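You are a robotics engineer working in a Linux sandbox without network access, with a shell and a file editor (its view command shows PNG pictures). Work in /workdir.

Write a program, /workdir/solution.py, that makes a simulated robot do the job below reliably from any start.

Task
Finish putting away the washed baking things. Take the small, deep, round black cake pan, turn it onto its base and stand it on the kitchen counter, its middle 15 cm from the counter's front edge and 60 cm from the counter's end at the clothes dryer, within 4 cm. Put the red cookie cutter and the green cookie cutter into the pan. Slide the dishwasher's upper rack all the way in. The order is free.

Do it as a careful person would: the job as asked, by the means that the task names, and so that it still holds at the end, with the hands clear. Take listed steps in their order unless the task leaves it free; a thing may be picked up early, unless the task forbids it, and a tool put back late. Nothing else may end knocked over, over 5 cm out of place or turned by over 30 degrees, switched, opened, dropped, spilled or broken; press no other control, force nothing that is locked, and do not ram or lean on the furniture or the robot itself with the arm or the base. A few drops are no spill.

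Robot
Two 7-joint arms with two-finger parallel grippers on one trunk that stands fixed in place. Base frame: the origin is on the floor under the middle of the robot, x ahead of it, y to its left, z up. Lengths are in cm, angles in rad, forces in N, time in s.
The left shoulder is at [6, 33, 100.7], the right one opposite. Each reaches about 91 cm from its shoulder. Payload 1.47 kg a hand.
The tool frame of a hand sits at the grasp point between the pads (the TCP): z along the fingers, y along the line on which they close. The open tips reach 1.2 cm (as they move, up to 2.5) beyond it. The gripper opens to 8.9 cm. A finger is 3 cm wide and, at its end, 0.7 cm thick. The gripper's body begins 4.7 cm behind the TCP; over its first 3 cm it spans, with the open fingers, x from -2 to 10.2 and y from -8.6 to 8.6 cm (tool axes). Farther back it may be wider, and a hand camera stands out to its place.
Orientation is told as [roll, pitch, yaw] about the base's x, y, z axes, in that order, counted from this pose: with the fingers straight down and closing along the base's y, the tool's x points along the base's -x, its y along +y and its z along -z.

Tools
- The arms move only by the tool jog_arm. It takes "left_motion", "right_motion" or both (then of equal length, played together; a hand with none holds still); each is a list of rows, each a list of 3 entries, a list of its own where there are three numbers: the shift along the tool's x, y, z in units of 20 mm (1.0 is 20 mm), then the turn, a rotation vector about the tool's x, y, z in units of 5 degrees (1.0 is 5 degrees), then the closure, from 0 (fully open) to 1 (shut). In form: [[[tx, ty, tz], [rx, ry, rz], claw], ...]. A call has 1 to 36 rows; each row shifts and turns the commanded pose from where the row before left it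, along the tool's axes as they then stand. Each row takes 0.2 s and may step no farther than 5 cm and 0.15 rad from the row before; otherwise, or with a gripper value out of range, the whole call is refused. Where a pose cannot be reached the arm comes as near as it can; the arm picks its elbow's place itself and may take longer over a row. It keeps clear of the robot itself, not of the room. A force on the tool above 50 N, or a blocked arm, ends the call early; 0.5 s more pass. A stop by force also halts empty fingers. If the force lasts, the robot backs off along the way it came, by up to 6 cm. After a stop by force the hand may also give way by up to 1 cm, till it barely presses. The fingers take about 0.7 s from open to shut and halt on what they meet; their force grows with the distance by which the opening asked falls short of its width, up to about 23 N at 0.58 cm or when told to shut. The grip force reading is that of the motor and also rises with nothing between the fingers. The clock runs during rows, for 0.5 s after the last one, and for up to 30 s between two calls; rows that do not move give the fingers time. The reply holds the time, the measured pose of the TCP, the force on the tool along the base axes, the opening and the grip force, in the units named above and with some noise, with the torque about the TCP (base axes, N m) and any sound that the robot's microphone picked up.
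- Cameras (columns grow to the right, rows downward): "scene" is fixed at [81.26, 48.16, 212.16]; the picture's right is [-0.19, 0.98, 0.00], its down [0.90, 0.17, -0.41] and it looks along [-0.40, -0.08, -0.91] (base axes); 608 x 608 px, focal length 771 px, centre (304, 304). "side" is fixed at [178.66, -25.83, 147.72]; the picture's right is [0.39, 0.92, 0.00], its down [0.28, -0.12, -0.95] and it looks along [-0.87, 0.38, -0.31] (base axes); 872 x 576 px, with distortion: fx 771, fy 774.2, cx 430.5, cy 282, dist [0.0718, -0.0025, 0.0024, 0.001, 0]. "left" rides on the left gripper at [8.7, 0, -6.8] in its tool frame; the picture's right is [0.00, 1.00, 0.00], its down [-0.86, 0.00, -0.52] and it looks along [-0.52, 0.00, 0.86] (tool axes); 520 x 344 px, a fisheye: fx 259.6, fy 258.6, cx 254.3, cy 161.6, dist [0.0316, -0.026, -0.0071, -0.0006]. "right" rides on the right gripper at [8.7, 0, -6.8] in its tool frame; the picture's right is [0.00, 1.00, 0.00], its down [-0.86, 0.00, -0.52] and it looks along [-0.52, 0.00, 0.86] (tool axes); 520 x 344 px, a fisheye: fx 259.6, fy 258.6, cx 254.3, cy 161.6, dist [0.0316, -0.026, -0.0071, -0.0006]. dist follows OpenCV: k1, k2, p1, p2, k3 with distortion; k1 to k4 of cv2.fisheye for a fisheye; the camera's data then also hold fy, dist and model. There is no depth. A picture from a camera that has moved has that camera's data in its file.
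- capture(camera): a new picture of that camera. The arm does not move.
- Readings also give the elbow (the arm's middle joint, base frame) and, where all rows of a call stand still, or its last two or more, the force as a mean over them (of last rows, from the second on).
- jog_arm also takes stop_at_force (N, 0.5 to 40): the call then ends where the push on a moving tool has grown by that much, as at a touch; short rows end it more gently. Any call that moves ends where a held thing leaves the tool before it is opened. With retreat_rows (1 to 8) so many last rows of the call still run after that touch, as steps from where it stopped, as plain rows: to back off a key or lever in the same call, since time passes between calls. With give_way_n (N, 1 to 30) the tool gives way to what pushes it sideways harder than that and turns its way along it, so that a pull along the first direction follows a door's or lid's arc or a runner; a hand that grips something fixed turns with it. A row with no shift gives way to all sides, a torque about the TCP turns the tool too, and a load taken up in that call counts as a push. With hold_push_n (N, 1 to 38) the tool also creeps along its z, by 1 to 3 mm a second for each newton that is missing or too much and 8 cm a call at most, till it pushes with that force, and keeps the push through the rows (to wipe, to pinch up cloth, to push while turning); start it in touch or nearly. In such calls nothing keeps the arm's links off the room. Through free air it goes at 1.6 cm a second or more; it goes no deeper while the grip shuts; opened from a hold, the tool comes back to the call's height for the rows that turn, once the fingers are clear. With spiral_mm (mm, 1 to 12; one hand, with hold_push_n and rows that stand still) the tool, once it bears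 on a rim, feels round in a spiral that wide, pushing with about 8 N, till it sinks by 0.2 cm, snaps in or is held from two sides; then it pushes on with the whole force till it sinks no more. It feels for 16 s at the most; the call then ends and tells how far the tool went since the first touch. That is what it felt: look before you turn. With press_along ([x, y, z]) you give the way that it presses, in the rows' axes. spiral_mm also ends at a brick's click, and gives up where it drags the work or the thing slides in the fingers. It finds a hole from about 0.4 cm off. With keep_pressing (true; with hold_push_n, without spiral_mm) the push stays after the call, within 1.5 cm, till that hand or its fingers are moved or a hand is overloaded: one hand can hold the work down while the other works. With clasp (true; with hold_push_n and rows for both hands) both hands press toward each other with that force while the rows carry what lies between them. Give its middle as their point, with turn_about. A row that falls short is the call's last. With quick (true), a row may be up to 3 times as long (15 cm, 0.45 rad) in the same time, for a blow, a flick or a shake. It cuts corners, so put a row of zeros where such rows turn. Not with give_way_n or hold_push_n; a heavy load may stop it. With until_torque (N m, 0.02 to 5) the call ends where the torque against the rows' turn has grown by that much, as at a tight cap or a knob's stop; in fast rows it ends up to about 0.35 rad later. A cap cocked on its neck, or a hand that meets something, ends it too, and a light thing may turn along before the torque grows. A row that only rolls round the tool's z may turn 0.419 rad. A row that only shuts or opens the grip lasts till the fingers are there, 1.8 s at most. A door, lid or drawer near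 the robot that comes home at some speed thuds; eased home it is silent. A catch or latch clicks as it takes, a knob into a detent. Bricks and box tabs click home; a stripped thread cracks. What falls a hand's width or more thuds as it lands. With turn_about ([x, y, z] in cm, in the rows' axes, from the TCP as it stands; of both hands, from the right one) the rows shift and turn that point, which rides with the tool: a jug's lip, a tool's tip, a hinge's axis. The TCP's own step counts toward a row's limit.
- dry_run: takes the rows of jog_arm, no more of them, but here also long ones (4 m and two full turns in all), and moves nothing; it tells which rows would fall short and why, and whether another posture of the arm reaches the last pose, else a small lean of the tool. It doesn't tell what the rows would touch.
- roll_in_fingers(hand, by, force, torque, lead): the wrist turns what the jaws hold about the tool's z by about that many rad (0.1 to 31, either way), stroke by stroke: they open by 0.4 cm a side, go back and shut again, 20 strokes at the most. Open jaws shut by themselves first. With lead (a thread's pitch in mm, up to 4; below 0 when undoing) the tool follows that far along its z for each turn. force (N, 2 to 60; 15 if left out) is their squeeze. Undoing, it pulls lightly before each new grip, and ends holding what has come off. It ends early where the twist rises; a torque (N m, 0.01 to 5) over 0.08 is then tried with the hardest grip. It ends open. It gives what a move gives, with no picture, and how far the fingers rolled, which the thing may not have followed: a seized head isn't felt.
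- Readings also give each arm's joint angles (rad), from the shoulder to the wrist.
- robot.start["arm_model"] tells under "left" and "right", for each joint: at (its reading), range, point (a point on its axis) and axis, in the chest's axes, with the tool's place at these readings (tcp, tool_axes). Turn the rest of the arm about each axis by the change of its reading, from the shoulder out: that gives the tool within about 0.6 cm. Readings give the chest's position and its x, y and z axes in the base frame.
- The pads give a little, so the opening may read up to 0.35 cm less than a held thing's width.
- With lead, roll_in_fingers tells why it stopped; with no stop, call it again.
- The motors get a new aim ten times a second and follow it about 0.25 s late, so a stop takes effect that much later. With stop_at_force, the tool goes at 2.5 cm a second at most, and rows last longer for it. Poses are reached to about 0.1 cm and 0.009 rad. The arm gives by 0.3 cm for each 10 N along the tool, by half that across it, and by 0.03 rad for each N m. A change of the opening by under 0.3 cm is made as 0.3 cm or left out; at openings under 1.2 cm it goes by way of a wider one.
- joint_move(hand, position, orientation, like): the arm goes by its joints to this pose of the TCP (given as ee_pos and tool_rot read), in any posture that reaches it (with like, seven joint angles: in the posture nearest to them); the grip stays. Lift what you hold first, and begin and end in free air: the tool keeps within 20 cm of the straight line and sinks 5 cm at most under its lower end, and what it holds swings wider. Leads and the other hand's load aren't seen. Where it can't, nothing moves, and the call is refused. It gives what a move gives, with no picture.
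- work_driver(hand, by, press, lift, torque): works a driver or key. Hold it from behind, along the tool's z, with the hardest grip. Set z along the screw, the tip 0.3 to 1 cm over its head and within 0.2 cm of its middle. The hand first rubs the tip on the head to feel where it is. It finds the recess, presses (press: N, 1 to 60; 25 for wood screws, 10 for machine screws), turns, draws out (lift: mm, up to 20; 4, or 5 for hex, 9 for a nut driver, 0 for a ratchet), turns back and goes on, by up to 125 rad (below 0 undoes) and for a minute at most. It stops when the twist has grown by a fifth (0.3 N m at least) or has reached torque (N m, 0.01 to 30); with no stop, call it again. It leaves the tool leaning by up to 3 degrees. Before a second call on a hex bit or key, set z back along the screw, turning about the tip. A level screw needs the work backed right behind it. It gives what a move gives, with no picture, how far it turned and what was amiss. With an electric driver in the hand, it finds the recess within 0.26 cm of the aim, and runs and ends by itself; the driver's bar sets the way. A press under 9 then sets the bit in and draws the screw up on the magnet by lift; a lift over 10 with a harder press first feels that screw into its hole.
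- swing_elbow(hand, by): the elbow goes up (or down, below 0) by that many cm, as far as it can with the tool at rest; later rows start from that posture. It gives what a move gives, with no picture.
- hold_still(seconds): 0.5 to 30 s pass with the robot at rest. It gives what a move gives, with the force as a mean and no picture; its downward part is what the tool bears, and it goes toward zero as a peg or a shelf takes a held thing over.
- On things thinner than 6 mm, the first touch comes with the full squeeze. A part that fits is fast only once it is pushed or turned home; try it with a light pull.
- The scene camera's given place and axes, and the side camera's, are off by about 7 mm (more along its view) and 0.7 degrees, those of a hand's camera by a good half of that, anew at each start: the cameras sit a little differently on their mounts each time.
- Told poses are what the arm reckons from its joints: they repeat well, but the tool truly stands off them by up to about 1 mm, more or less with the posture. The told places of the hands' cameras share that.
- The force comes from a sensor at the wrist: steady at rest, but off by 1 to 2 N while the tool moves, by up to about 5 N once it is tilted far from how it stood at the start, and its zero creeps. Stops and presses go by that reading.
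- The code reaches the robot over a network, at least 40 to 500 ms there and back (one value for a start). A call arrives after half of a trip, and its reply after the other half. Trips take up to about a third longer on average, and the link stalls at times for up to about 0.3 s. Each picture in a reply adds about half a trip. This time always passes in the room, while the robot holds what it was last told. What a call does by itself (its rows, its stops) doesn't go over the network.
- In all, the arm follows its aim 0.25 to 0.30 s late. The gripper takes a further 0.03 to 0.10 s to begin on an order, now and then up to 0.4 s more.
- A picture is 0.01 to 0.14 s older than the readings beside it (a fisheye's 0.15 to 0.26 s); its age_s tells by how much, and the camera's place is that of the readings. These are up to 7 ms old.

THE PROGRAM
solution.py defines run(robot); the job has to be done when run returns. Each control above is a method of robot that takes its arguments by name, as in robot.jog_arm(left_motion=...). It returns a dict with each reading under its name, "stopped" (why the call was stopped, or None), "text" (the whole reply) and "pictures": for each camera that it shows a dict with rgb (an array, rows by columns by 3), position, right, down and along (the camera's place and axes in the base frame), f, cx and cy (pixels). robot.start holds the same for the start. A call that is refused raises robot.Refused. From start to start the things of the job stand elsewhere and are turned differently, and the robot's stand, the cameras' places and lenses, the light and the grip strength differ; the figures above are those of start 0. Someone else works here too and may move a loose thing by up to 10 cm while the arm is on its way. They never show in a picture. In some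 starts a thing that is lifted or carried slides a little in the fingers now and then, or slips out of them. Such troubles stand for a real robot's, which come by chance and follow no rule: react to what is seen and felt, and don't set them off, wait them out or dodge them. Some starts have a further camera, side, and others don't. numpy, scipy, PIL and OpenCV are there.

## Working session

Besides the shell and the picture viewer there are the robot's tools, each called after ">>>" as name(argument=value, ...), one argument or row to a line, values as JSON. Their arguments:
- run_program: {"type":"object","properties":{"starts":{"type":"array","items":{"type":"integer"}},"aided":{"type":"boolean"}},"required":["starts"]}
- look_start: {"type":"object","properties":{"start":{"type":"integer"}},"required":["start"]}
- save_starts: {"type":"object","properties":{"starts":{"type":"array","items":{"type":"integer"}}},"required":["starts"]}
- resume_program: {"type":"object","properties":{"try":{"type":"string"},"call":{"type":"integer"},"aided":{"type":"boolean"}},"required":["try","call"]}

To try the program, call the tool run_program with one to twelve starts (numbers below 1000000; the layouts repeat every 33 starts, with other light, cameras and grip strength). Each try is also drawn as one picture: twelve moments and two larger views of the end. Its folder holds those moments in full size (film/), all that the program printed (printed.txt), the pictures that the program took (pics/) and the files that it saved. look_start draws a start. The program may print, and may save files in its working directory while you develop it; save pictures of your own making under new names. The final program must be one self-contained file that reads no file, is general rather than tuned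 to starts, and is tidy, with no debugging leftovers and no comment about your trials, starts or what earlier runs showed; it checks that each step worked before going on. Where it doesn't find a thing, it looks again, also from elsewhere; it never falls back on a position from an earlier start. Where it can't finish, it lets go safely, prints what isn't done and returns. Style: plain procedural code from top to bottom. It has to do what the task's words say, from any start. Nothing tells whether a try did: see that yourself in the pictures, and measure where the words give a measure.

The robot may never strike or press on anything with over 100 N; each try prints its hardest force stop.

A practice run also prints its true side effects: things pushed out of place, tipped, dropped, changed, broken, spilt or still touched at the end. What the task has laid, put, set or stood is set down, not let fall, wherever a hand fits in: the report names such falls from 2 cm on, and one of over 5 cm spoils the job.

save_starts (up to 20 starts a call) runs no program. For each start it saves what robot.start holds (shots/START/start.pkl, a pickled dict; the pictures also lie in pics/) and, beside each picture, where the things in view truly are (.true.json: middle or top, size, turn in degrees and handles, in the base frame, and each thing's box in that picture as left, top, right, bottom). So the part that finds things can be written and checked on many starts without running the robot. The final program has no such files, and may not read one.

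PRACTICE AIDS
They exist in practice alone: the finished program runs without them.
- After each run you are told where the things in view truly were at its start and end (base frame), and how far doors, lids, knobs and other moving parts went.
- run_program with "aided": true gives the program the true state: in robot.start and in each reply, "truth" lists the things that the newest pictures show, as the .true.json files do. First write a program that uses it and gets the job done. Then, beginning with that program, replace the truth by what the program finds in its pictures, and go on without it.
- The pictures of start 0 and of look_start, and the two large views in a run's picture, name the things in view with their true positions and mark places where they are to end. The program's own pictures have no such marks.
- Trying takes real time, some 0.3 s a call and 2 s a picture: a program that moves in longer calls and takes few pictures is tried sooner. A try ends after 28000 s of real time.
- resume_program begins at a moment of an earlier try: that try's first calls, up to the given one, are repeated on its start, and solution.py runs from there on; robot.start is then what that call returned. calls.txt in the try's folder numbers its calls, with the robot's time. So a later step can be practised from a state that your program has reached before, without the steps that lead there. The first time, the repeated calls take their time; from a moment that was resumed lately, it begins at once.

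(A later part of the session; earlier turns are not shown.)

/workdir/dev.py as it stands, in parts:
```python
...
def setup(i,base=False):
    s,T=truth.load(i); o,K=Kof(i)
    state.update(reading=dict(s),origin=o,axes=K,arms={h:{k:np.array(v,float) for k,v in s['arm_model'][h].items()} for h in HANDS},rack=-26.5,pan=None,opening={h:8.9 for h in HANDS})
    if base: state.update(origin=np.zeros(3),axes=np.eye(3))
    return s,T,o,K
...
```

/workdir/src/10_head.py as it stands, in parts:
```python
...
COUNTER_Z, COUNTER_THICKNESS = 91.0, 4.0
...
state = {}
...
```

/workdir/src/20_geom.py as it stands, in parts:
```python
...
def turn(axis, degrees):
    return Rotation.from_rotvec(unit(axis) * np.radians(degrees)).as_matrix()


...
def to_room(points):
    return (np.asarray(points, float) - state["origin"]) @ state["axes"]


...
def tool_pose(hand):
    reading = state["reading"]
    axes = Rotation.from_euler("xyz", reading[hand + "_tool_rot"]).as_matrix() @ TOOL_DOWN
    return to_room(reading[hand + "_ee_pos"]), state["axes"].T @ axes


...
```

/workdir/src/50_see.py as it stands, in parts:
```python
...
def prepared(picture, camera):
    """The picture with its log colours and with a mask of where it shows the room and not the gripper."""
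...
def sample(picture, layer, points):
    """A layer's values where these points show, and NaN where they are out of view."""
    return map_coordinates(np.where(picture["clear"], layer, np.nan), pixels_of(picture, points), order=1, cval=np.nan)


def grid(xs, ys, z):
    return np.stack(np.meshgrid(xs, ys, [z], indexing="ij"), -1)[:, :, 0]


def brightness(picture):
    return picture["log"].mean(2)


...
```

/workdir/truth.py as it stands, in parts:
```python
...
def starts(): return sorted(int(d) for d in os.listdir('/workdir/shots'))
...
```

```bash
cd /workdir && cat src/50_see.py truth.py cam.py mont.py shots.py dev.py t_edge.py
```

```text
# ---------------------------------------------------------------- seeing

def prepared(picture, camera):
    """The picture with its log colours and with a mask of where it shows the room and not the gripper."""
    height, width = picture["rgb"].shape[:2]
    clear = np.ones((height, width), bool)
    if camera in HANDS:
        down, across = np.mgrid[:height, :width] - np.array([picture["cy"], picture["cx"]])[:, None, None]
        beside = np.maximum(0, np.abs(across) - 35 - 11 * gap(camera))
        clear = (down < np.minimum(20 + 1.2 * beside, 100)) & (np.hypot(down, across) < 1.06 * picture["f"])
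    return dict(picture, log=np.log(picture["rgb"].astype(np.float32) + 8), clear=clear)


def look(camera):
    return prepared(state["robot"].capture(camera=camera)["pictures"][camera], camera)


def pixels_of(picture, points):
    """Rows and columns at which points of the room show."""
    view = np.array([picture["right"], picture["down"], picture["along"]]) @ state["axes"]
    x, y, z = np.moveaxis((points - to_room(picture["position"])) @ view.T, -1, 0)
    if picture.get("model") == "fisheye":
        radius = np.hypot(x, y) + 1e-9
        angle = np.arctan2(radius, z)
        scale = angle * np.polyval([*picture["dist"][::-1], 1], np.minimum(angle, 1.3) ** 2) / radius
    else:
        scale = 1 / np.maximum(z, 1e-3)
    return np.stack([picture["cy"] + picture.get("fy", picture["f"]) * y * scale, picture["cx"] + picture["f"] * x * scale])


def sample(picture, layer, points):
    """A layer's values where these points show, and NaN where they are out of view."""
    return map_coordinates(np.where(picture["clear"], layer, np.nan), pixels_of(picture, points), order=1, cval=np.nan)


def grid(xs, ys, z):
    return np.stack(np.meshgrid(xs, ys, [z], indexing="ij"), -1)[:, :, 0]


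def brightness(picture):
    return picture["log"].mean(2)


def find_front_edge(pictures):
    """Searches all round the robot for the long straight line where the dark counter begins.

    Gives its heading (rad) and its distance from the origin, or None.
    """
    distances = np.arange(15.0, 110.0)
    headings = np.radians(np.arange(0, 360, 1.5))
    scores = np.zeros((len(headings), len(distances) - 18))
    for picture in pictures:
        layer = cv2.GaussianBlur(brightness(picture), (0, 0), 2)
        for k, heading in enumerate(headings):
            seen = sample(picture, layer, grid(np.arange(-120, 120, 3), distances, COUNTER_Z) @ turn(Z, np.degrees(heading)).T)
            before = (seen[:, :-18] + seen[:, 2:-16]) / 2
            behind = np.maximum(seen[:, 5:-13], (seen[:, 8:-10] + seen[:, 12:-6]) / 2)
            scores[k] += np.nansum(np.clip(before - behind, -0.6, 0.6), 0)
    k, j = np.unravel_index(scores.argmax(), scores.shape)
    state['dbg'] = scores
    return (headings[k], distances[j] + 3) if scores[k, j] > 12 else None


def tint(picture, colour):
    """How strongly each pixel has the cutter's colour, from 0 to 1."""
    red, green, blue = cv2.GaussianBlur(picture["log"], (0, 0), 0.7).transpose(2, 0, 1)
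    if colour == "red":
        return np.clip((red - green - 0.8 * np.maximum(0, green - blue) - 0.25) / 0.25, 0, 1)
    return np.clip((green - np.maximum(red, blue) - 0.04) / 0.14, 0, 1)


def spot_cutter(picture, colour, near=None):
    """The middle of the cutter, found as a ring of its colour on the counter, or None."""
    step = 0.2
    xs, ys = np.arange(-24, 62, step), np.arange(-5, 42, step)
    whole = dict(picture, clear=np.ones_like(picture["clear"]))
    points = grid(xs, ys, COUNTER_Z + CUTTER_HEIGHT / 2)
    seen = np.nan_to_num(sample(whole, tint(picture, colour), points))
    radius = np.hypot(*np.mgrid[-22:23, -22:23]) * step
    ring, around = (radius > 1.0) & (radius < 2.6), (radius > 3.3) & (radius < 4.4)
    scores = cv2.filter2D(seen, -1, ring / ring.sum() - 1.5 * around / around.sum(), borderType=cv2.BORDER_CONSTANT)
    best = np.unravel_index(scores.argmax(), scores.shape)
    state['dbg'] = scores[best], seen
    if scores[best] < 0.12:
        return None
    star = (seen > 0.4) & (np.linalg.norm(points - points[best], axis=2) < 3.8)
    hull = cv2.moments(cv2.convexHull(points[star][:, :2].astype(np.float32)))
    state['area'] = hull['m00']
    return np.array([hull["m10"], hull["m01"]]) / hull["m00"] if hull["m00"] > 8 else None


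import pickle,json,glob,os,numpy as np
def load(i):
    s=pickle.load(open(f'/workdir/shots/{i}/start.pkl','rb'))
    T={}
    for f in glob.glob(f'/workdir/shots/{i}/pics/*.true.json'):
        for t in json.load(open(f))['things']:
            T[(t['name'],tuple(t.get('centre',t.get('top'))))]=t
    return s,list(T.values())
def frame(T):
    "origin: goal; u along the counter away from dryer, v into the counter"
    r=[t for t in T if t['name']=='upper dishwasher rack'][0]
    v=-np.array(r['axis'][:2]); v/=np.linalg.norm(v); u=np.array([v[1],-v[0]])
    c=np.array(r['centre'][:2])
    o=c-38.6*u+2.8*v   # on the edge, in front of goal
    return o,u,v
def starts(): return sorted(int(d) for d in os.listdir('/workdir/shots'))
if __name__=='__main__':
  allt={}
  for i in starts():
    s,T=load(i); o,u,v=frame(T)
    K=lambda p:(np.round([(np.array(p[:2])-o)@u,(np.array(p[:2])-o)@v],1).tolist())
    print(i,len(s['pictures']),'ang',round(np.degrees(np.arctan2(v[1],v[0]))),'o',o.round(1),'robot',K([0,0]),'pan',[K(t['centre']) for t in T if t['name']=='cake pan'],'cut',[K(t['centre']) for t in T if t['name']=='cookie mold'],'L',K(s['left_ee_pos']),'R',K(s['right_ee_pos']),[t['now'] for t in T if 'rack' in t['name']], 'cam',K(s['pictures']['scene']['position']),s['pictures']['scene']['position'][2])
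    for t in T:
        if t['name'] not in('cookie mold',): allt.setdefault(t['name'],[]).append((K(t.get('centre',t.get('top'))),t.get('centre',t.get('top'))[2],t.get('size')))
  for k,l in allt.items(): print(k,len(l),l[0],np.ptp([a[0] for a in l],axis=0))
import json,cv2,numpy as np
def loadpic(f):
    p=json.load(open(f.replace('.png','.json')))
    p={k:(np.array(v) if isinstance(v,list) else v) for k,v in p.items()}
    p['rgb']=cv2.imread(f)[:,:,::-1].copy(); return p
def project(pic,P):
    c=(np.asarray(P,float)-pic['position'])@np.array([pic['right'],pic['down'],pic['along']]).T
    x,y,z=c[...,0],c[...,1],c[...,2]
    m=pic.get('model')
    if m=='fisheye':
        r=np.hypot(x,y)+1e-9; t=np.arctan2(r,z); k=pic['dist']; tt=np.minimum(t,1.4)**2
        s=t*(1+tt*(k[0]+tt*(k[1]+tt*(k[2]+tt*k[3]))))/r; x,y=x*s,y*s
    else:
        z=np.maximum(z,1e-3); x,y=x/z,y/z
        if m:
            k1,k2,p1,p2,k3=pic['dist']; r=np.minimum(x*x+y*y,2); s=1+r*(k1+r*(k2+r*k3))
            x,y=x*s+2*p1*x*y+p2*(r+2*x*x),y*s+p1*(r+2*y*y)+2*p2*x*y
    return np.stack([pic['cx']+pic['f']*x,pic['cy']+pic.get('fy',pic['f'])*y],-1)
def drawbox(im,pic,o,K,b,col,s=1):
    u0,u1,v0,v1,z0,z1=b
    C=np.array([[u,v,z] for u in(u0,u1) for v in(v0,v1) for z in(z0,z1)],float)
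    for i in range(8):
        for j in range(i):
            if bin(i^j).count('1')==1:
                P=o+np.linspace(C[i],C[j],30)@K.T
                ok=(P-pic['position'])@pic['along']>2
                if ok.sum()>1: cv2.polylines(im,[((project(pic,P[ok])+.5)*s-.5).clip(-5000,5000).round().astype(np.int32)],False,col,1,cv2.LINE_AA)
def Kof(i):
    import truth
    s,T=truth.load(i); o,u,v=truth.frame(T)
    return np.array([*o,0]),np.array([[u[0],v[0],0],[u[1],v[1],0],[0,0,1]])
import sys,cv2,numpy as np
def mont(files,out,cols,scale=1.0,labels=None):
    ims=[]
    for k,f in enumerate(files):
        im=cv2.imread(f) if isinstance(f,str) else f
        if im is None: continue
        im=cv2.resize(im,None,fx=scale,fy=scale,interpolation=cv2.INTER_AREA if scale<1 else cv2.INTER_CUBIC)
        cv2.putText(im,str(labels[k]) if labels else (f[-28:] if isinstance(f,str) else str(k)),(3,14),0,0.45,(0,255,255),1)
        ims.append(im)
    h=max(i.shape[0] for i in ims); w=max(i.shape[1] for i in ims)
    rows=(len(ims)+cols-1)//cols
    M=np.zeros((rows*h,cols*w,3),np.uint8)
    for k,im in enumerate(ims):
        M[(k//cols)*h:(k//cols)*h+im.shape[0],(k%cols)*w:(k%cols)*w+im.shape[1]]=im
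    cv2.imwrite(out,M)
if __name__=='__main__':
    mont(sys.argv[4:],sys.argv[1],int(sys.argv[2]),float(sys.argv[3]))
import sys,glob,pickle,numpy as np,cv2
from mont import mont
def show(run,idx=None,cols=3,scale=1.2,out='v/a.png',gain=1.0):
    ims=[];lab=[]
    for f in sorted(glob.glob(f'runs/{run}*/shot_*.pkl')):
        n=int(f[-7:-4])
        if idx and n not in idx: continue
        s=pickle.load(open(f,'rb')); im=s['pic']['rgb'][:,:,::-1]
        if im.shape[0]>400: im=cv2.resize(im,None,fx=344/im.shape[0],fy=344/im.shape[0],interpolation=cv2.INTER_AREA)
        ims.append(cv2.convertScaleAbs(im,alpha=gain)); lab.append(f'{f[5:-13]} {n} {s["camera"]}')
    mont(ims,out,cols,scale,lab)
if __name__=='__main__': show(sys.argv[1],[int(a) for a in sys.argv[2:]],gain=1.3)
from cam import loadpic,Kof,drawbox; from mont import mont; import truth,cam,pickle,glob,sys,time
exec(''.join(open(f'/workdir/src/{f}.py').read() for f in('10_head','20_geom','30_kin','40_move','50_see')))
def debug(*a): pass
def setup(i,base=False):
    s,T=truth.load(i); o,K=Kof(i)
    state.update(reading=dict(s),origin=o,axes=K,arms={h:{k:np.array(v,float) for k,v in s['arm_model'][h].items()} for h in HANDS},rack=-26.5,pan=None,opening={h:8.9 for h in HANDS})
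    if base: state.update(origin=np.zeros(3),axes=np.eye(3))
    return s,T,o,K
def loadshot(f):
    s=pickle.load(open(f,'rb')); state.update(reading=s['reading'],origin=s['origin'],axes=s['axes'])
    return prepared(s['pic'],s['camera']),s
from dev import *
for i in truth.starts():
    s,T,o,K=setup(i,True); t=time.time()
    P={c:prepared(s['pictures'][c],c) for c in ('scene','left','right')}
    r=find_front_edge(list(P.values())); sc=state['dbg']; best=sc.max()
    k,j=np.unravel_index(sc.argmax(),sc.shape); m=sc.copy(); m[np.arange(k-12,k+13)%len(sc),max(0,j-14):j+15]=0
    th=np.degrees(np.arctan2(K[1,0],K[0,0])); d=o@K[:,1]
    out=f'{i} dhead {(np.degrees(r[0])-th+180)%360-180:.1f} dd {r[1]-d:.1f} score {best:.0f} second {m.max():.0f} t {time.time()-t:.1f} '
    setup(i); cs=[to_room(t['centre'])[:2] for t in T if t['name']=='cookie mold']
    for c in ('scene','left'):
        for col in COLOURS:
            p=spot_cutter(P[c],col)
            out+=f'| {c[0]} {col[0]} {state["dbg"][0]:.2f} '+('None' if p is None else f"{min(np.linalg.norm(p-a) for a in cs):.1f} A{state['area']:.0f}")
    print(out)
```

```bash
cd /workdir && python3 mont.py v/a.png 3 0.9 shots/0/pics/000_scene.png shots/16/pics/000_scene.png shots/7/pics/000_scene.png shots/0/pics/000_left.png shots/16/pics/000_left.png shots/7/pics/000_left.png shots/0/pics/000_right.png shots/16/pics/000_right.png shots/7/pics/000_right.png; ls shots/0/pics
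```

```text
000_left.json
000_left.png
000_left.true.json
000_right.json
000_right.png
000_right.true.json
000_scene.json
000_scene.png
000_scene.true.json
000_side.json
000_side.png
000_side.true.json
```

View /workdir/v/a.png

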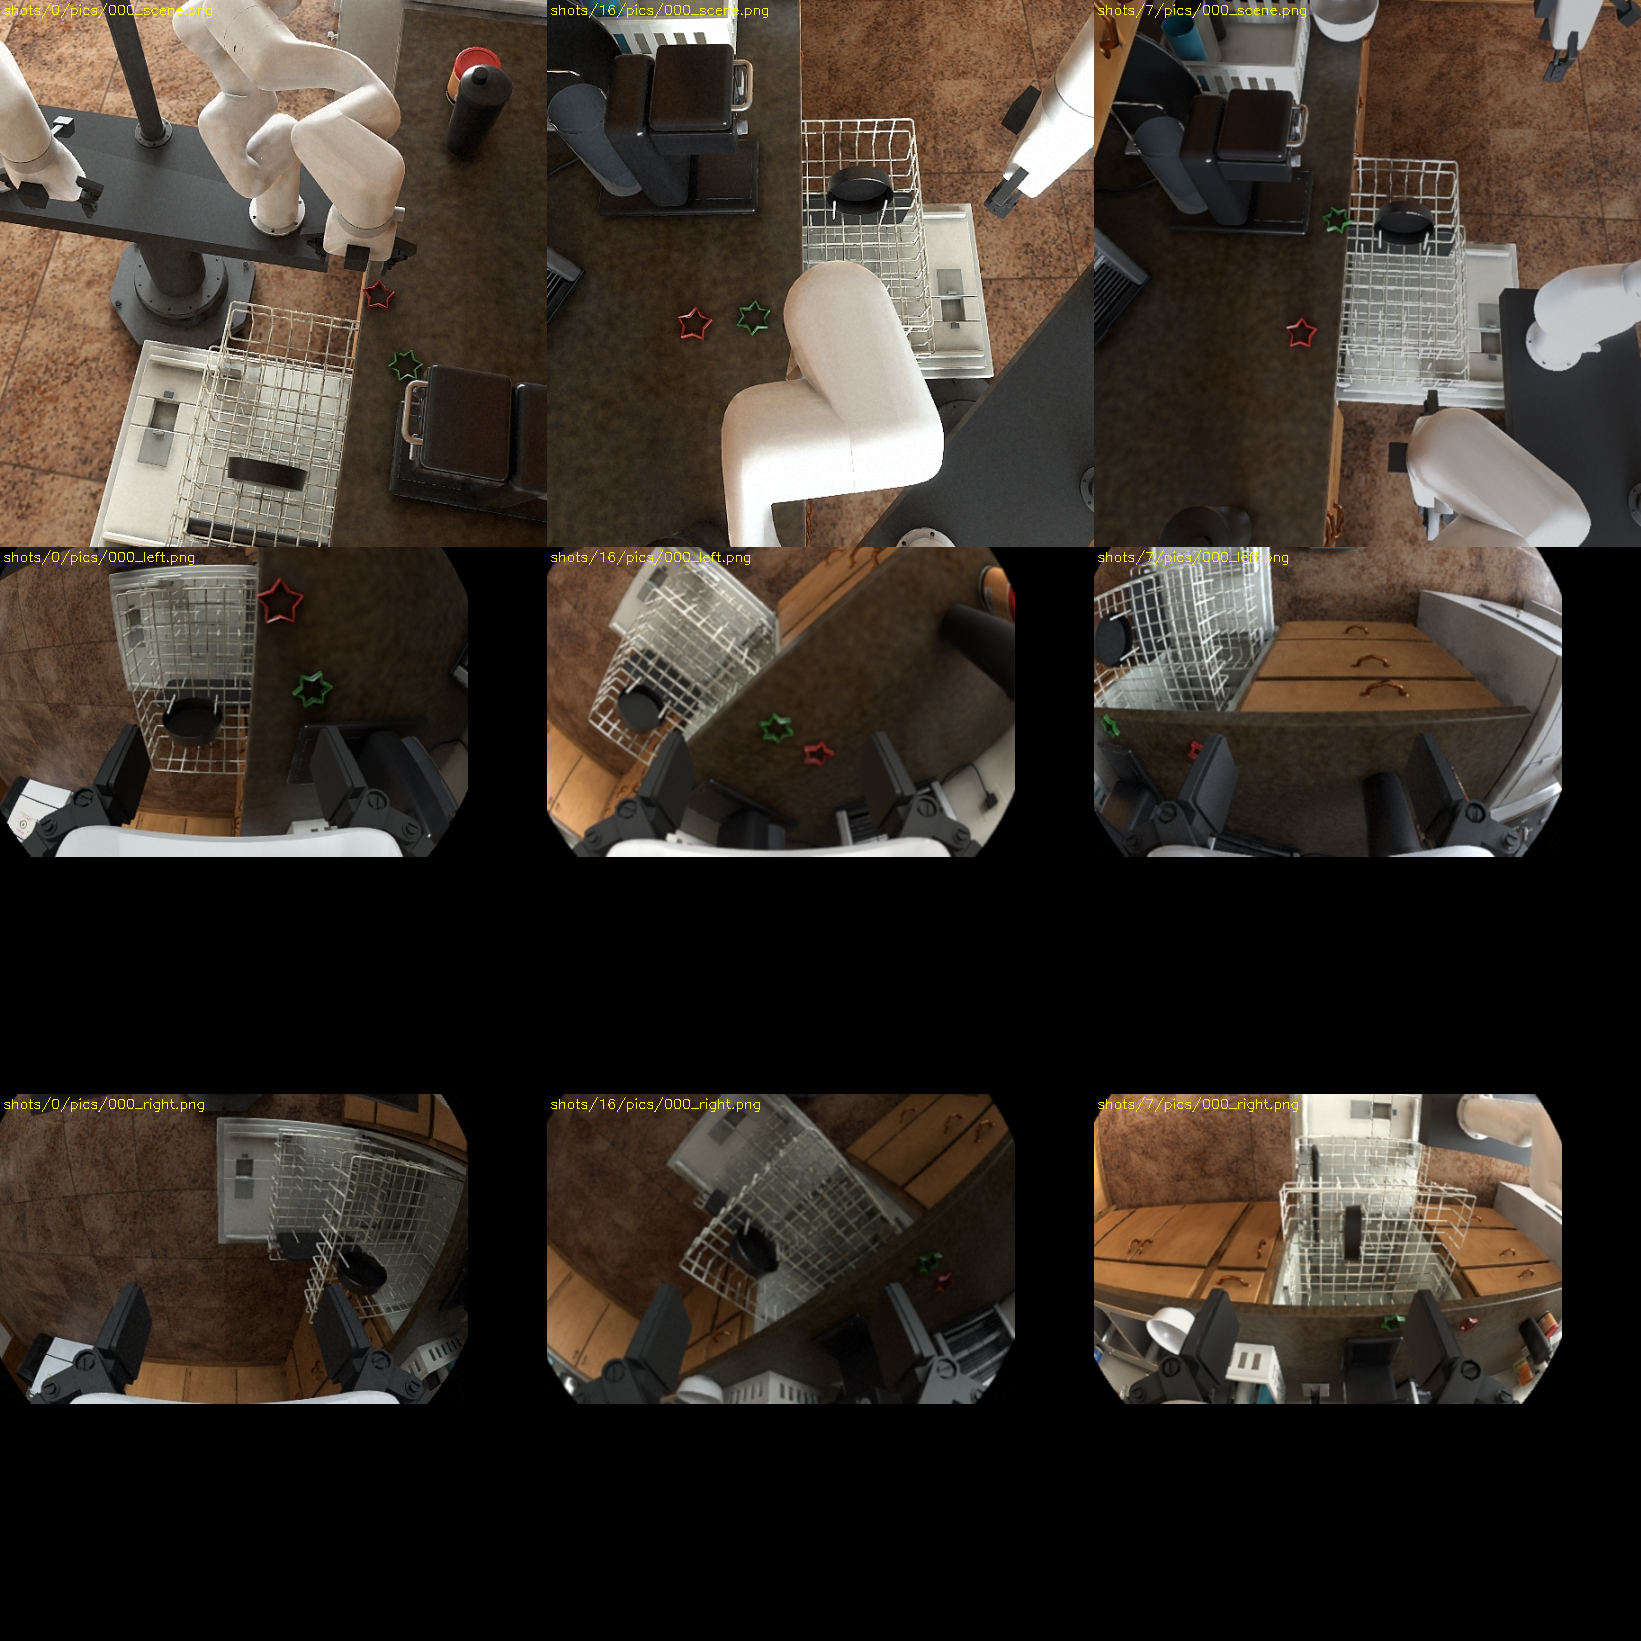

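```bash
cd /workdir && python3 - <<'E'
import re
s=open('src/50_see.py').read()
a=s.index('def find_front_edge'); b=s.index('def tint')
new='''def darkening(top_view):
    """How sharply each cell of a top view begins a stretch that is dark and even, along its rows."""
    before = cv2.dilate(top_view, np.ones((1, 3)), anchor=(2, 0))
    behind = cv2.dilate(top_view, np.ones((1, 12)), anchor=(0, 0))
    return np.clip(before[:, :-3] - behind[:, 3:], -0.25, 0.35)


def find_front_edge(pictures, headings, distances):
    """The long straight line where the dark counter begins, among these headings and distances from the origin.

    Gives its heading (degrees) and its distance, or None.
    """
    step, reach = 0.5, 130
    span = np.arange(-reach, reach, step)
    scores = np.zeros((len(headings), len(distances)))
    for picture in pictures:
        top_view = sample(picture, cv2.GaussianBlur(brightness(picture), (0, 0), 0.7), grid(span, span, COUNTER_Z))
        own = []
        for heading in headings:
            axes = turn(Z, heading)
            spots = grid(span[::4], span[[0, 1]], 0) @ axes.T
            ...
    return None


'''
E
cat > t_edge.py <<'E'
from dev import *
def edge_evidence(picture, heading, distances):
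    axes = turn(Z, heading)
    points = grid(np.arange(-120, 120, 3.0), distances, COUNTER_Z)
    points[:, distances > (to_room(picture["position"]) @ axes)[1], 2] -= COUNTER_THICKNESS
    return points @ axes.T
def find(pictures):
    step=0.5
    span = np.arange(-150, 150, step)
    distances = np.arange(15, 100, step)
    headings = np.arange(0, 360, 0.75)
    total = 0
    for picture in pictures:
        top = sample(picture, cv2.GaussianBlur(brightness(picture), (0, 0), 0.7), grid(span, span, COUNTER_Z)).astype(np.float32)
        camera = to_room(picture["position"])
        scores = []
        for heading in headings:
            axes = turn(Z, heading)
            foot = (camera @ axes)[1]
            seen_at = np.minimum(distances, foot + (distances - foot) * (camera[2] - COUNTER_Z) / (camera[2] - COUNTER_Z + COUNTER_THICKNESS))
            cells = ((grid(np.arange(-110, 110, 2.5), seen_at, 0) @ axes.T - span[0]) / step).astype(np.float32)
            seen = cv2.remap(top, cells[..., 1], cells[..., 0], cv2.INTER_LINEAR)
            n=seen.shape[1]
            before = np.maximum(seen[:, 0:n-14], seen[:, 1:n-13])
            behind = np.max([seen[:, k:n-14+k] for k in (4,6,9,13)], 0)
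            scores.append(np.nansum(np.clip(before - behind, -0.3, 0.4), 0))
        total = total + cv2.GaussianBlur(cv2.dilate(np.array(scores), np.ones((3, 5))),(0,0),1.0)
    k, j = np.unravel_index(total.argmax(), total.shape)
    state['dbg']=total
    return headings[k], distances[j]+1.0
for i in truth.starts():
    s,T,o,K=setup(i,True); t=time.time()
    P={c:prepared(s['pictures'][c],c) for c in ('scene','left','right')}
    r=find(list(P.values())); sc=state['dbg']; best=sc.max()
    k,j=np.unravel_index(sc.argmax(),sc.shape); m=sc.copy(); m[np.arange(k-5,k+6)%len(sc),max(0,j-8):j+9]=0
    th=np.degrees(np.arctan2(K[1,0],K[0,0])); d=o@K[:,1]
    setup(i)
    print(f'{i} dhead {(r[0]-th+180)%360-180:.1f} dd {r[1]-d:.1f} score {best:.0f} second {m.max():.0f} t {time.time()-t:.1f} ',tool_pose('left')[0].round(0),tool_pose('right')[0].round(0),to_room(P['scene']['position']).round(0))
E
python3 t_edge.py
```

```text
0 dhead 0.0 dd 1.5 score 21 second 16 t 0.6  [ 17.  -3. 114.] [ 15. -52. 114.] [ 64.  -6. 212.]
1 dhead 0.0 dd 0.5 score 25 second 13 t 0.5  [ -3. -11. 119.] [ 23. -31. 114.] [  0.  -5. 179.]
2 dhead 0.8 dd -0.1 score 26 second 13 t 0.5  [ -4. -17. 115.] [ 17. -35. 121.] [  1.  -6. 179.]
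3 dhead -0.8 dd -0.6 score 23 second 16 t 0.5  [ -5. -16. 117.] [ 22. -34. 117.] [ -0.  10. 177.]
4 dhead 0.0 dd -0.0 score 26 second 13 t 0.4  [ -7. -11. 116.] [ 20. -36. 123.] [ -7.  -7. 178.]
5 dhead 0.0 dd -0.0 score 27 second 16 t 0.5  [ -3. -12. 123.] [ 20. -37. 124.] [ -1.   4. 179.]
6 dhead -0.8 dd -0.1 score 24 second 13 t 0.5  [ -5. -16. 122.] [ 23. -36. 119.] [ 11.  -3. 181.]
7 dhead -0.8 dd 1.0 score 24 second 14 t 0.5  [-13. -15. 113.] [ 54. -35. 121.] [-15.  -7. 184.]
8 dhead -1.5 dd 0.5 score 20 second 12 t 0.5  [ -0.  -4. 116.] [ 23. -31. 123.] [-16.   1. 211.]
9 dhead 0.0 dd -0.1 score 26 second 13 t 0.5  [ -4. -16. 118.] [ 23. -37. 116.] [ -7.  -9. 179.]
10 dhead 0.0 dd -0.1 score 27 second 14 t 0.5  [ -1. -16. 117.] [ 23. -37. 117.] [  0.  -8. 181.]
11 dhead 0.0 dd 0.5 score 24 second 15 t 0.5  [ -0. -14. 120.] [ 20. -35. 122.] [ -4.   1. 179.]
12 dhead -0.8 dd 0.5 score 26 second 15 t 0.5  [ -7. -13. 123.] [ 15. -36. 123.] [  2. -30. 177.]
13 dhead 0.0 dd -0.0 score 20 second 15 t 0.5  [ -5. -12. 120.] [ 20. -36. 117.] [-20.  13. 209.]
14 dhead 0.0 dd -0.1 score 20 second 11 t 0.5  [-10. -16. 114.] [ 18. -37. 116.] [ -7.  -1. 177.]
15 dhead 0.0 dd -0.0 score 20 second 12 t 0.5  [  3. -11. 122.] [ 26. -27. 115.] [ 26.  -1. 180.]
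16 dhead -0.8 dd 0.5 score 17 second 12 t 0.5  [ -1.  -4. 116.] [ 22. -29. 121.] [ -9.  -3. 176.]
17 dhead 0.0 dd 1.0 score 22 second 12 t 0.5  [ -5. -14. 115.] [ 13. -32. 118.] [ -6.  -1. 179.]
18 dhead 0.0 dd 0.5 score 20 second 14 t 0.5  [ -1. -13. 115.] [ 20. -36. 116.] [ -8.  -2. 178.]
19 dhead 0.0 dd -0.1 score 23 second 12 t 0.5  [ -0. -20. 121.] [ 19. -41. 123.] [-11.   5. 176.]
20 dhead 0.8 dd -0.0 score 23 second 16 t 0.5  [  2. -12. 116.] [ 16. -33. 124.] [ -8.   3. 176.]
21 dhead 0.0 dd 0.5 score 23 second 13 t 0.5  [ -7. -11. 123.] [ 19. -34. 122.] [-28.  -1. 208.]
22 dhead 0.0 dd 0.5 score 20 second 11 t 0.5  [ -1. -13. 113.] [ 20. -37. 118.] [-13. -24. 174.]
23 dhead 0.8 dd -0.6 score 30 second 17 t 0.5  [ -1. -16. 121.] [ 23. -36. 121.] [ 25.  -8. 182.]
24 dhead 0.0 dd -0.5 score 27 second 15 t 0.4  [ -2. -13. 116.] [ 19. -34. 119.] [  0.  -7. 180.]
25 dhead -0.8 dd -0.5 score 24 second 11 t 0.5  [ -9. -12. 114.] [ 14. -34. 123.] [-19.  -2. 212.]
26 dhead 0.0 dd -0.0 score 23 second 14 t 0.5  [ -5. -12. 123.] [ 20. -35. 115.] [ -9.   8. 177.]
27 dhead 0.8 dd 0.5 score 20 second 12 t 0.5  [  4. -12. 119.] [ 28. -32. 124.] [  0. -17. 178.]
28 dhead 0.8 dd -0.1 score 25 second 12 t 0.5  [ -2. -16. 121.] [ 23. -37. 119.] [ -0.  -3. 179.]
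29 dhead -0.8 dd 1.0 score 21 second 11 t 0.4  [-14. -22. 122.] [ 54. -35. 122.] [-14.   4. 188.]
30 dhead 0.0 dd 0.5 score 25 second 14 t 0.5  [  2. -15. 119.] [ 19. -34. 114.] [ -8.   2. 178.]
31 dhead 0.0 dd 1.0 score 27 second 16 t 0.5  [ -1. -13. 115.] [ 19. -34. 124.] [  1. -10. 180.]
32 dhead 0.0 dd -0.5 score 23 second 11 t 0.5  [  1. -12. 115.] [ 23. -31. 116.] [-15.  -1. 175.]
33 dhead -0.8 dd 1.0 score 24 second 19 t 0.4  [ 20. -13. 120.] [ 14. -48. 115.] [ 45. -16. 181.]
40 dhead -2.2 dd 3.0 score 21 second 16 t 0.4  [-10. -15. 111.] [ 27. -16. 114.] [ -5.  11. 177.]
66 dhead 0.0 dd 0.0 score 22 second 18 t 0.4  [ 17.  -8. 118.] [ 15. -49. 117.] [ 37. -13. 184.]
73 dhead -1.5 dd 3.0 score 25 second 15 t 0.5  [-12. -22. 115.] [ 30. -19. 118.] [ -6.  -8. 179.]
```

```bash
cd /workdir && cat >> t_edge.py <<'E'
    k2,j2=np.unravel_index(m.argmax(),m.shape); m[np.arange(k-20,k+21)%len(sc),:]=0; k3,j3=np.unravel_index(m.argmax(),m.shape)
    print('    second',(k2*.75-th+180)%360-180, j2*.5+16-d, 'third',m.max().round(),(k3*.75-th+180)%360-180, j3*.5+16)
E
python3 t_edge.py | cut -c1-100 | paste - - | awk '{print $1,$3,$5,$7,$9,"|",$(NF-6),$(NF-5),$(NF-4),$(NF-3),$(NF-2),$(NF-1),$NF}'
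```

```text
0 0.0 1.5 21 16 | second -4.5 4.0 third 9.0 -15.75 62.5
1 0.0 0.5 25 13 | second -4.5 0.9552165103997865 third 6.0 15.75 46.0
2 0.8 -0.1 26 13 | second -3.75 -0.06524163602469457 third 6.0 -25.5 59.0
3 -0.8 -0.6 23 16 | second 3.75 -0.5652416360247017 third 6.0 -90.75 45.5
4 0.0 -0.0 26 13 | second 4.5 -1.0447834896002135 third 7.0 15.75 44.0
5 0.0 -0.0 27 16 | second -4.5 0.4552165103997865 third 7.0 -24.75 54.0
6 -0.8 -0.1 24 13 | second 3.75 -1.0652416360247017 third 7.0 15.75 49.5
7 -0.8 1.0 24 14 | second -3.75 5.5 third 8.0 22.5 33.5
8 -1.5 0.5 20 12 | second 3.0 -1.0447834896002135 third 7.0 -41.25 40.5
9 0.0 -0.1 26 13 | second 4.5 -0.5652416360247017 third 7.0 -88.5 46.0
10 0.0 -0.1 27 14 | second 4.5 -0.5652416360247017 third 6.0 -90.0 47.0
11 0.0 0.5 24 15 | second 4.5 -1.0447834896002135 third 8.0 15.75 42.5
12 -0.8 0.5 26 15 | second -5.25 1.9552165103997936 third 5.0 -28.5 53.0
13 0.0 -0.0 20 15 | second -4.5 0.9552165103997865 third 7.0 -90.0 51.0
14 0.0 -0.1 20 11 | second 4.5 -1.0652416360246946 third 7.0 15.75 45.0
15 0.0 -0.0 20 12 | second -4.5 1.4552165103997794 third 7.0 -16.5 54.0
16 -0.8 0.5 17 12 | second 3.75 -1.0447834896002135 third 9.0 15.0 43.5
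17 0.0 1.0 22 12 | second 4.5 -1.5447834896002064 third 7.0 15.75 41.0
18 0.0 0.5 20 14 | second 4.5 -1.5447834896002135 third 8.0 18.75 38.0
19 0.0 -0.1 23 12 | second -4.5 -0.5856997824491899 third 6.0 -15.75 55.5
20 0.8 -0.0 23 16 | second -3.75 0.4552165103997865 third 7.0 -15.0 47.5
21 0.0 0.5 23 13 | second -4.5 1.4552165103997865 third 9.0 -37.5 38.5
22 0.0 0.5 20 11 | second 4.5 -1.5447834896002135 third 6.0 15.75 48.0
23 0.8 -0.6 30 17 | second -3.75 -0.5652416360247017 third 7.0 -21.0 55.5
24 0.0 -0.5 27 15 | second 4.5 -1.0447834896002135 third 7.0 15.75 44.0
25 -0.8 -0.5 24 11 | second -5.25 -0.044783489600206394 third 7.0 16.5 37.5
26 0.0 -0.0 23 14 | second -4.5 0.9552165103997865 third 6.0 -15.75 49.0
27 0.8 0.5 20 12 | second -3.75 3.4552165103997794 third 9.0 -82.5 48.0
28 0.8 -0.1 25 12 | second 5.25 -2.0652416360247017 third 7.0 16.5 49.0
29 -0.8 1.0 21 11 | second -5.25 4.5 third 7.0 -16.5 26.0
30 0.0 0.5 25 14 | second 4.5 -1.5447834896002135 third 8.0 15.75 42.0
31 0.0 1.0 27 16 | second 4.5 -0.0447834896002135 third 7.0 15.75 47.5
32 0.0 -0.5 23 11 | second 4.5 -1.0447834896002135 third 8.0 17.25 37.5
33 -0.8 1.0 24 19 | second 3.0 -3.5 third 8.0 21.0 37.5
40 -2.2 3.0 21 16 | second 0.75 -1.5 third 11.0 -27.75 50.5
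66 0.0 0.0 22 18 | second -4.5 3.0 third 10.0 -18.0 61.0
73 -1.5 3.0 25 15 | second 0.75 -1.5 third 9.0 -19.5 23.5
```

```bash
cd /workdir && ls runs/005_start0 runs/006_start0 runs/007_start9 | head -90; python3 shots.py 006 1 2 3 4 5 6 7 8 9 10 11 12
```

```text
runs/005_start0:
calls.txt
film
film.png
pics
printed.txt
solution.py

runs/006_start0:
calls.txt
film
film.png
pics
printed.txt
shot_001.pkl
shot_002.pkl
shot_003.pkl
shot_004.pkl
shot_005.pkl
shot_006.pkl
shot_007.pkl
shot_008.pkl
shot_009.pkl
shot_010.pkl
shot_011.pkl
shot_012.pkl
solution.py

runs/007_start9:
calls.txt
film
film.png
pics
printed.txt
shot_001.pkl
shot_002.pkl
shot_003.pkl
shot_004.pkl
shot_005.pkl
shot_006.pkl
shot_007.pkl
shot_008.pkl
shot_009.pkl
shot_010.pkl
shot_011.pkl
shot_012.pkl
shot_013.pkl
shot_014.pkl
shot_015.pkl
shot_016.pkl
shot_017.pkl
shot_018.pkl
shot_019.pkl
shot_020.pkl
shot_021.pkl
solution.py
```

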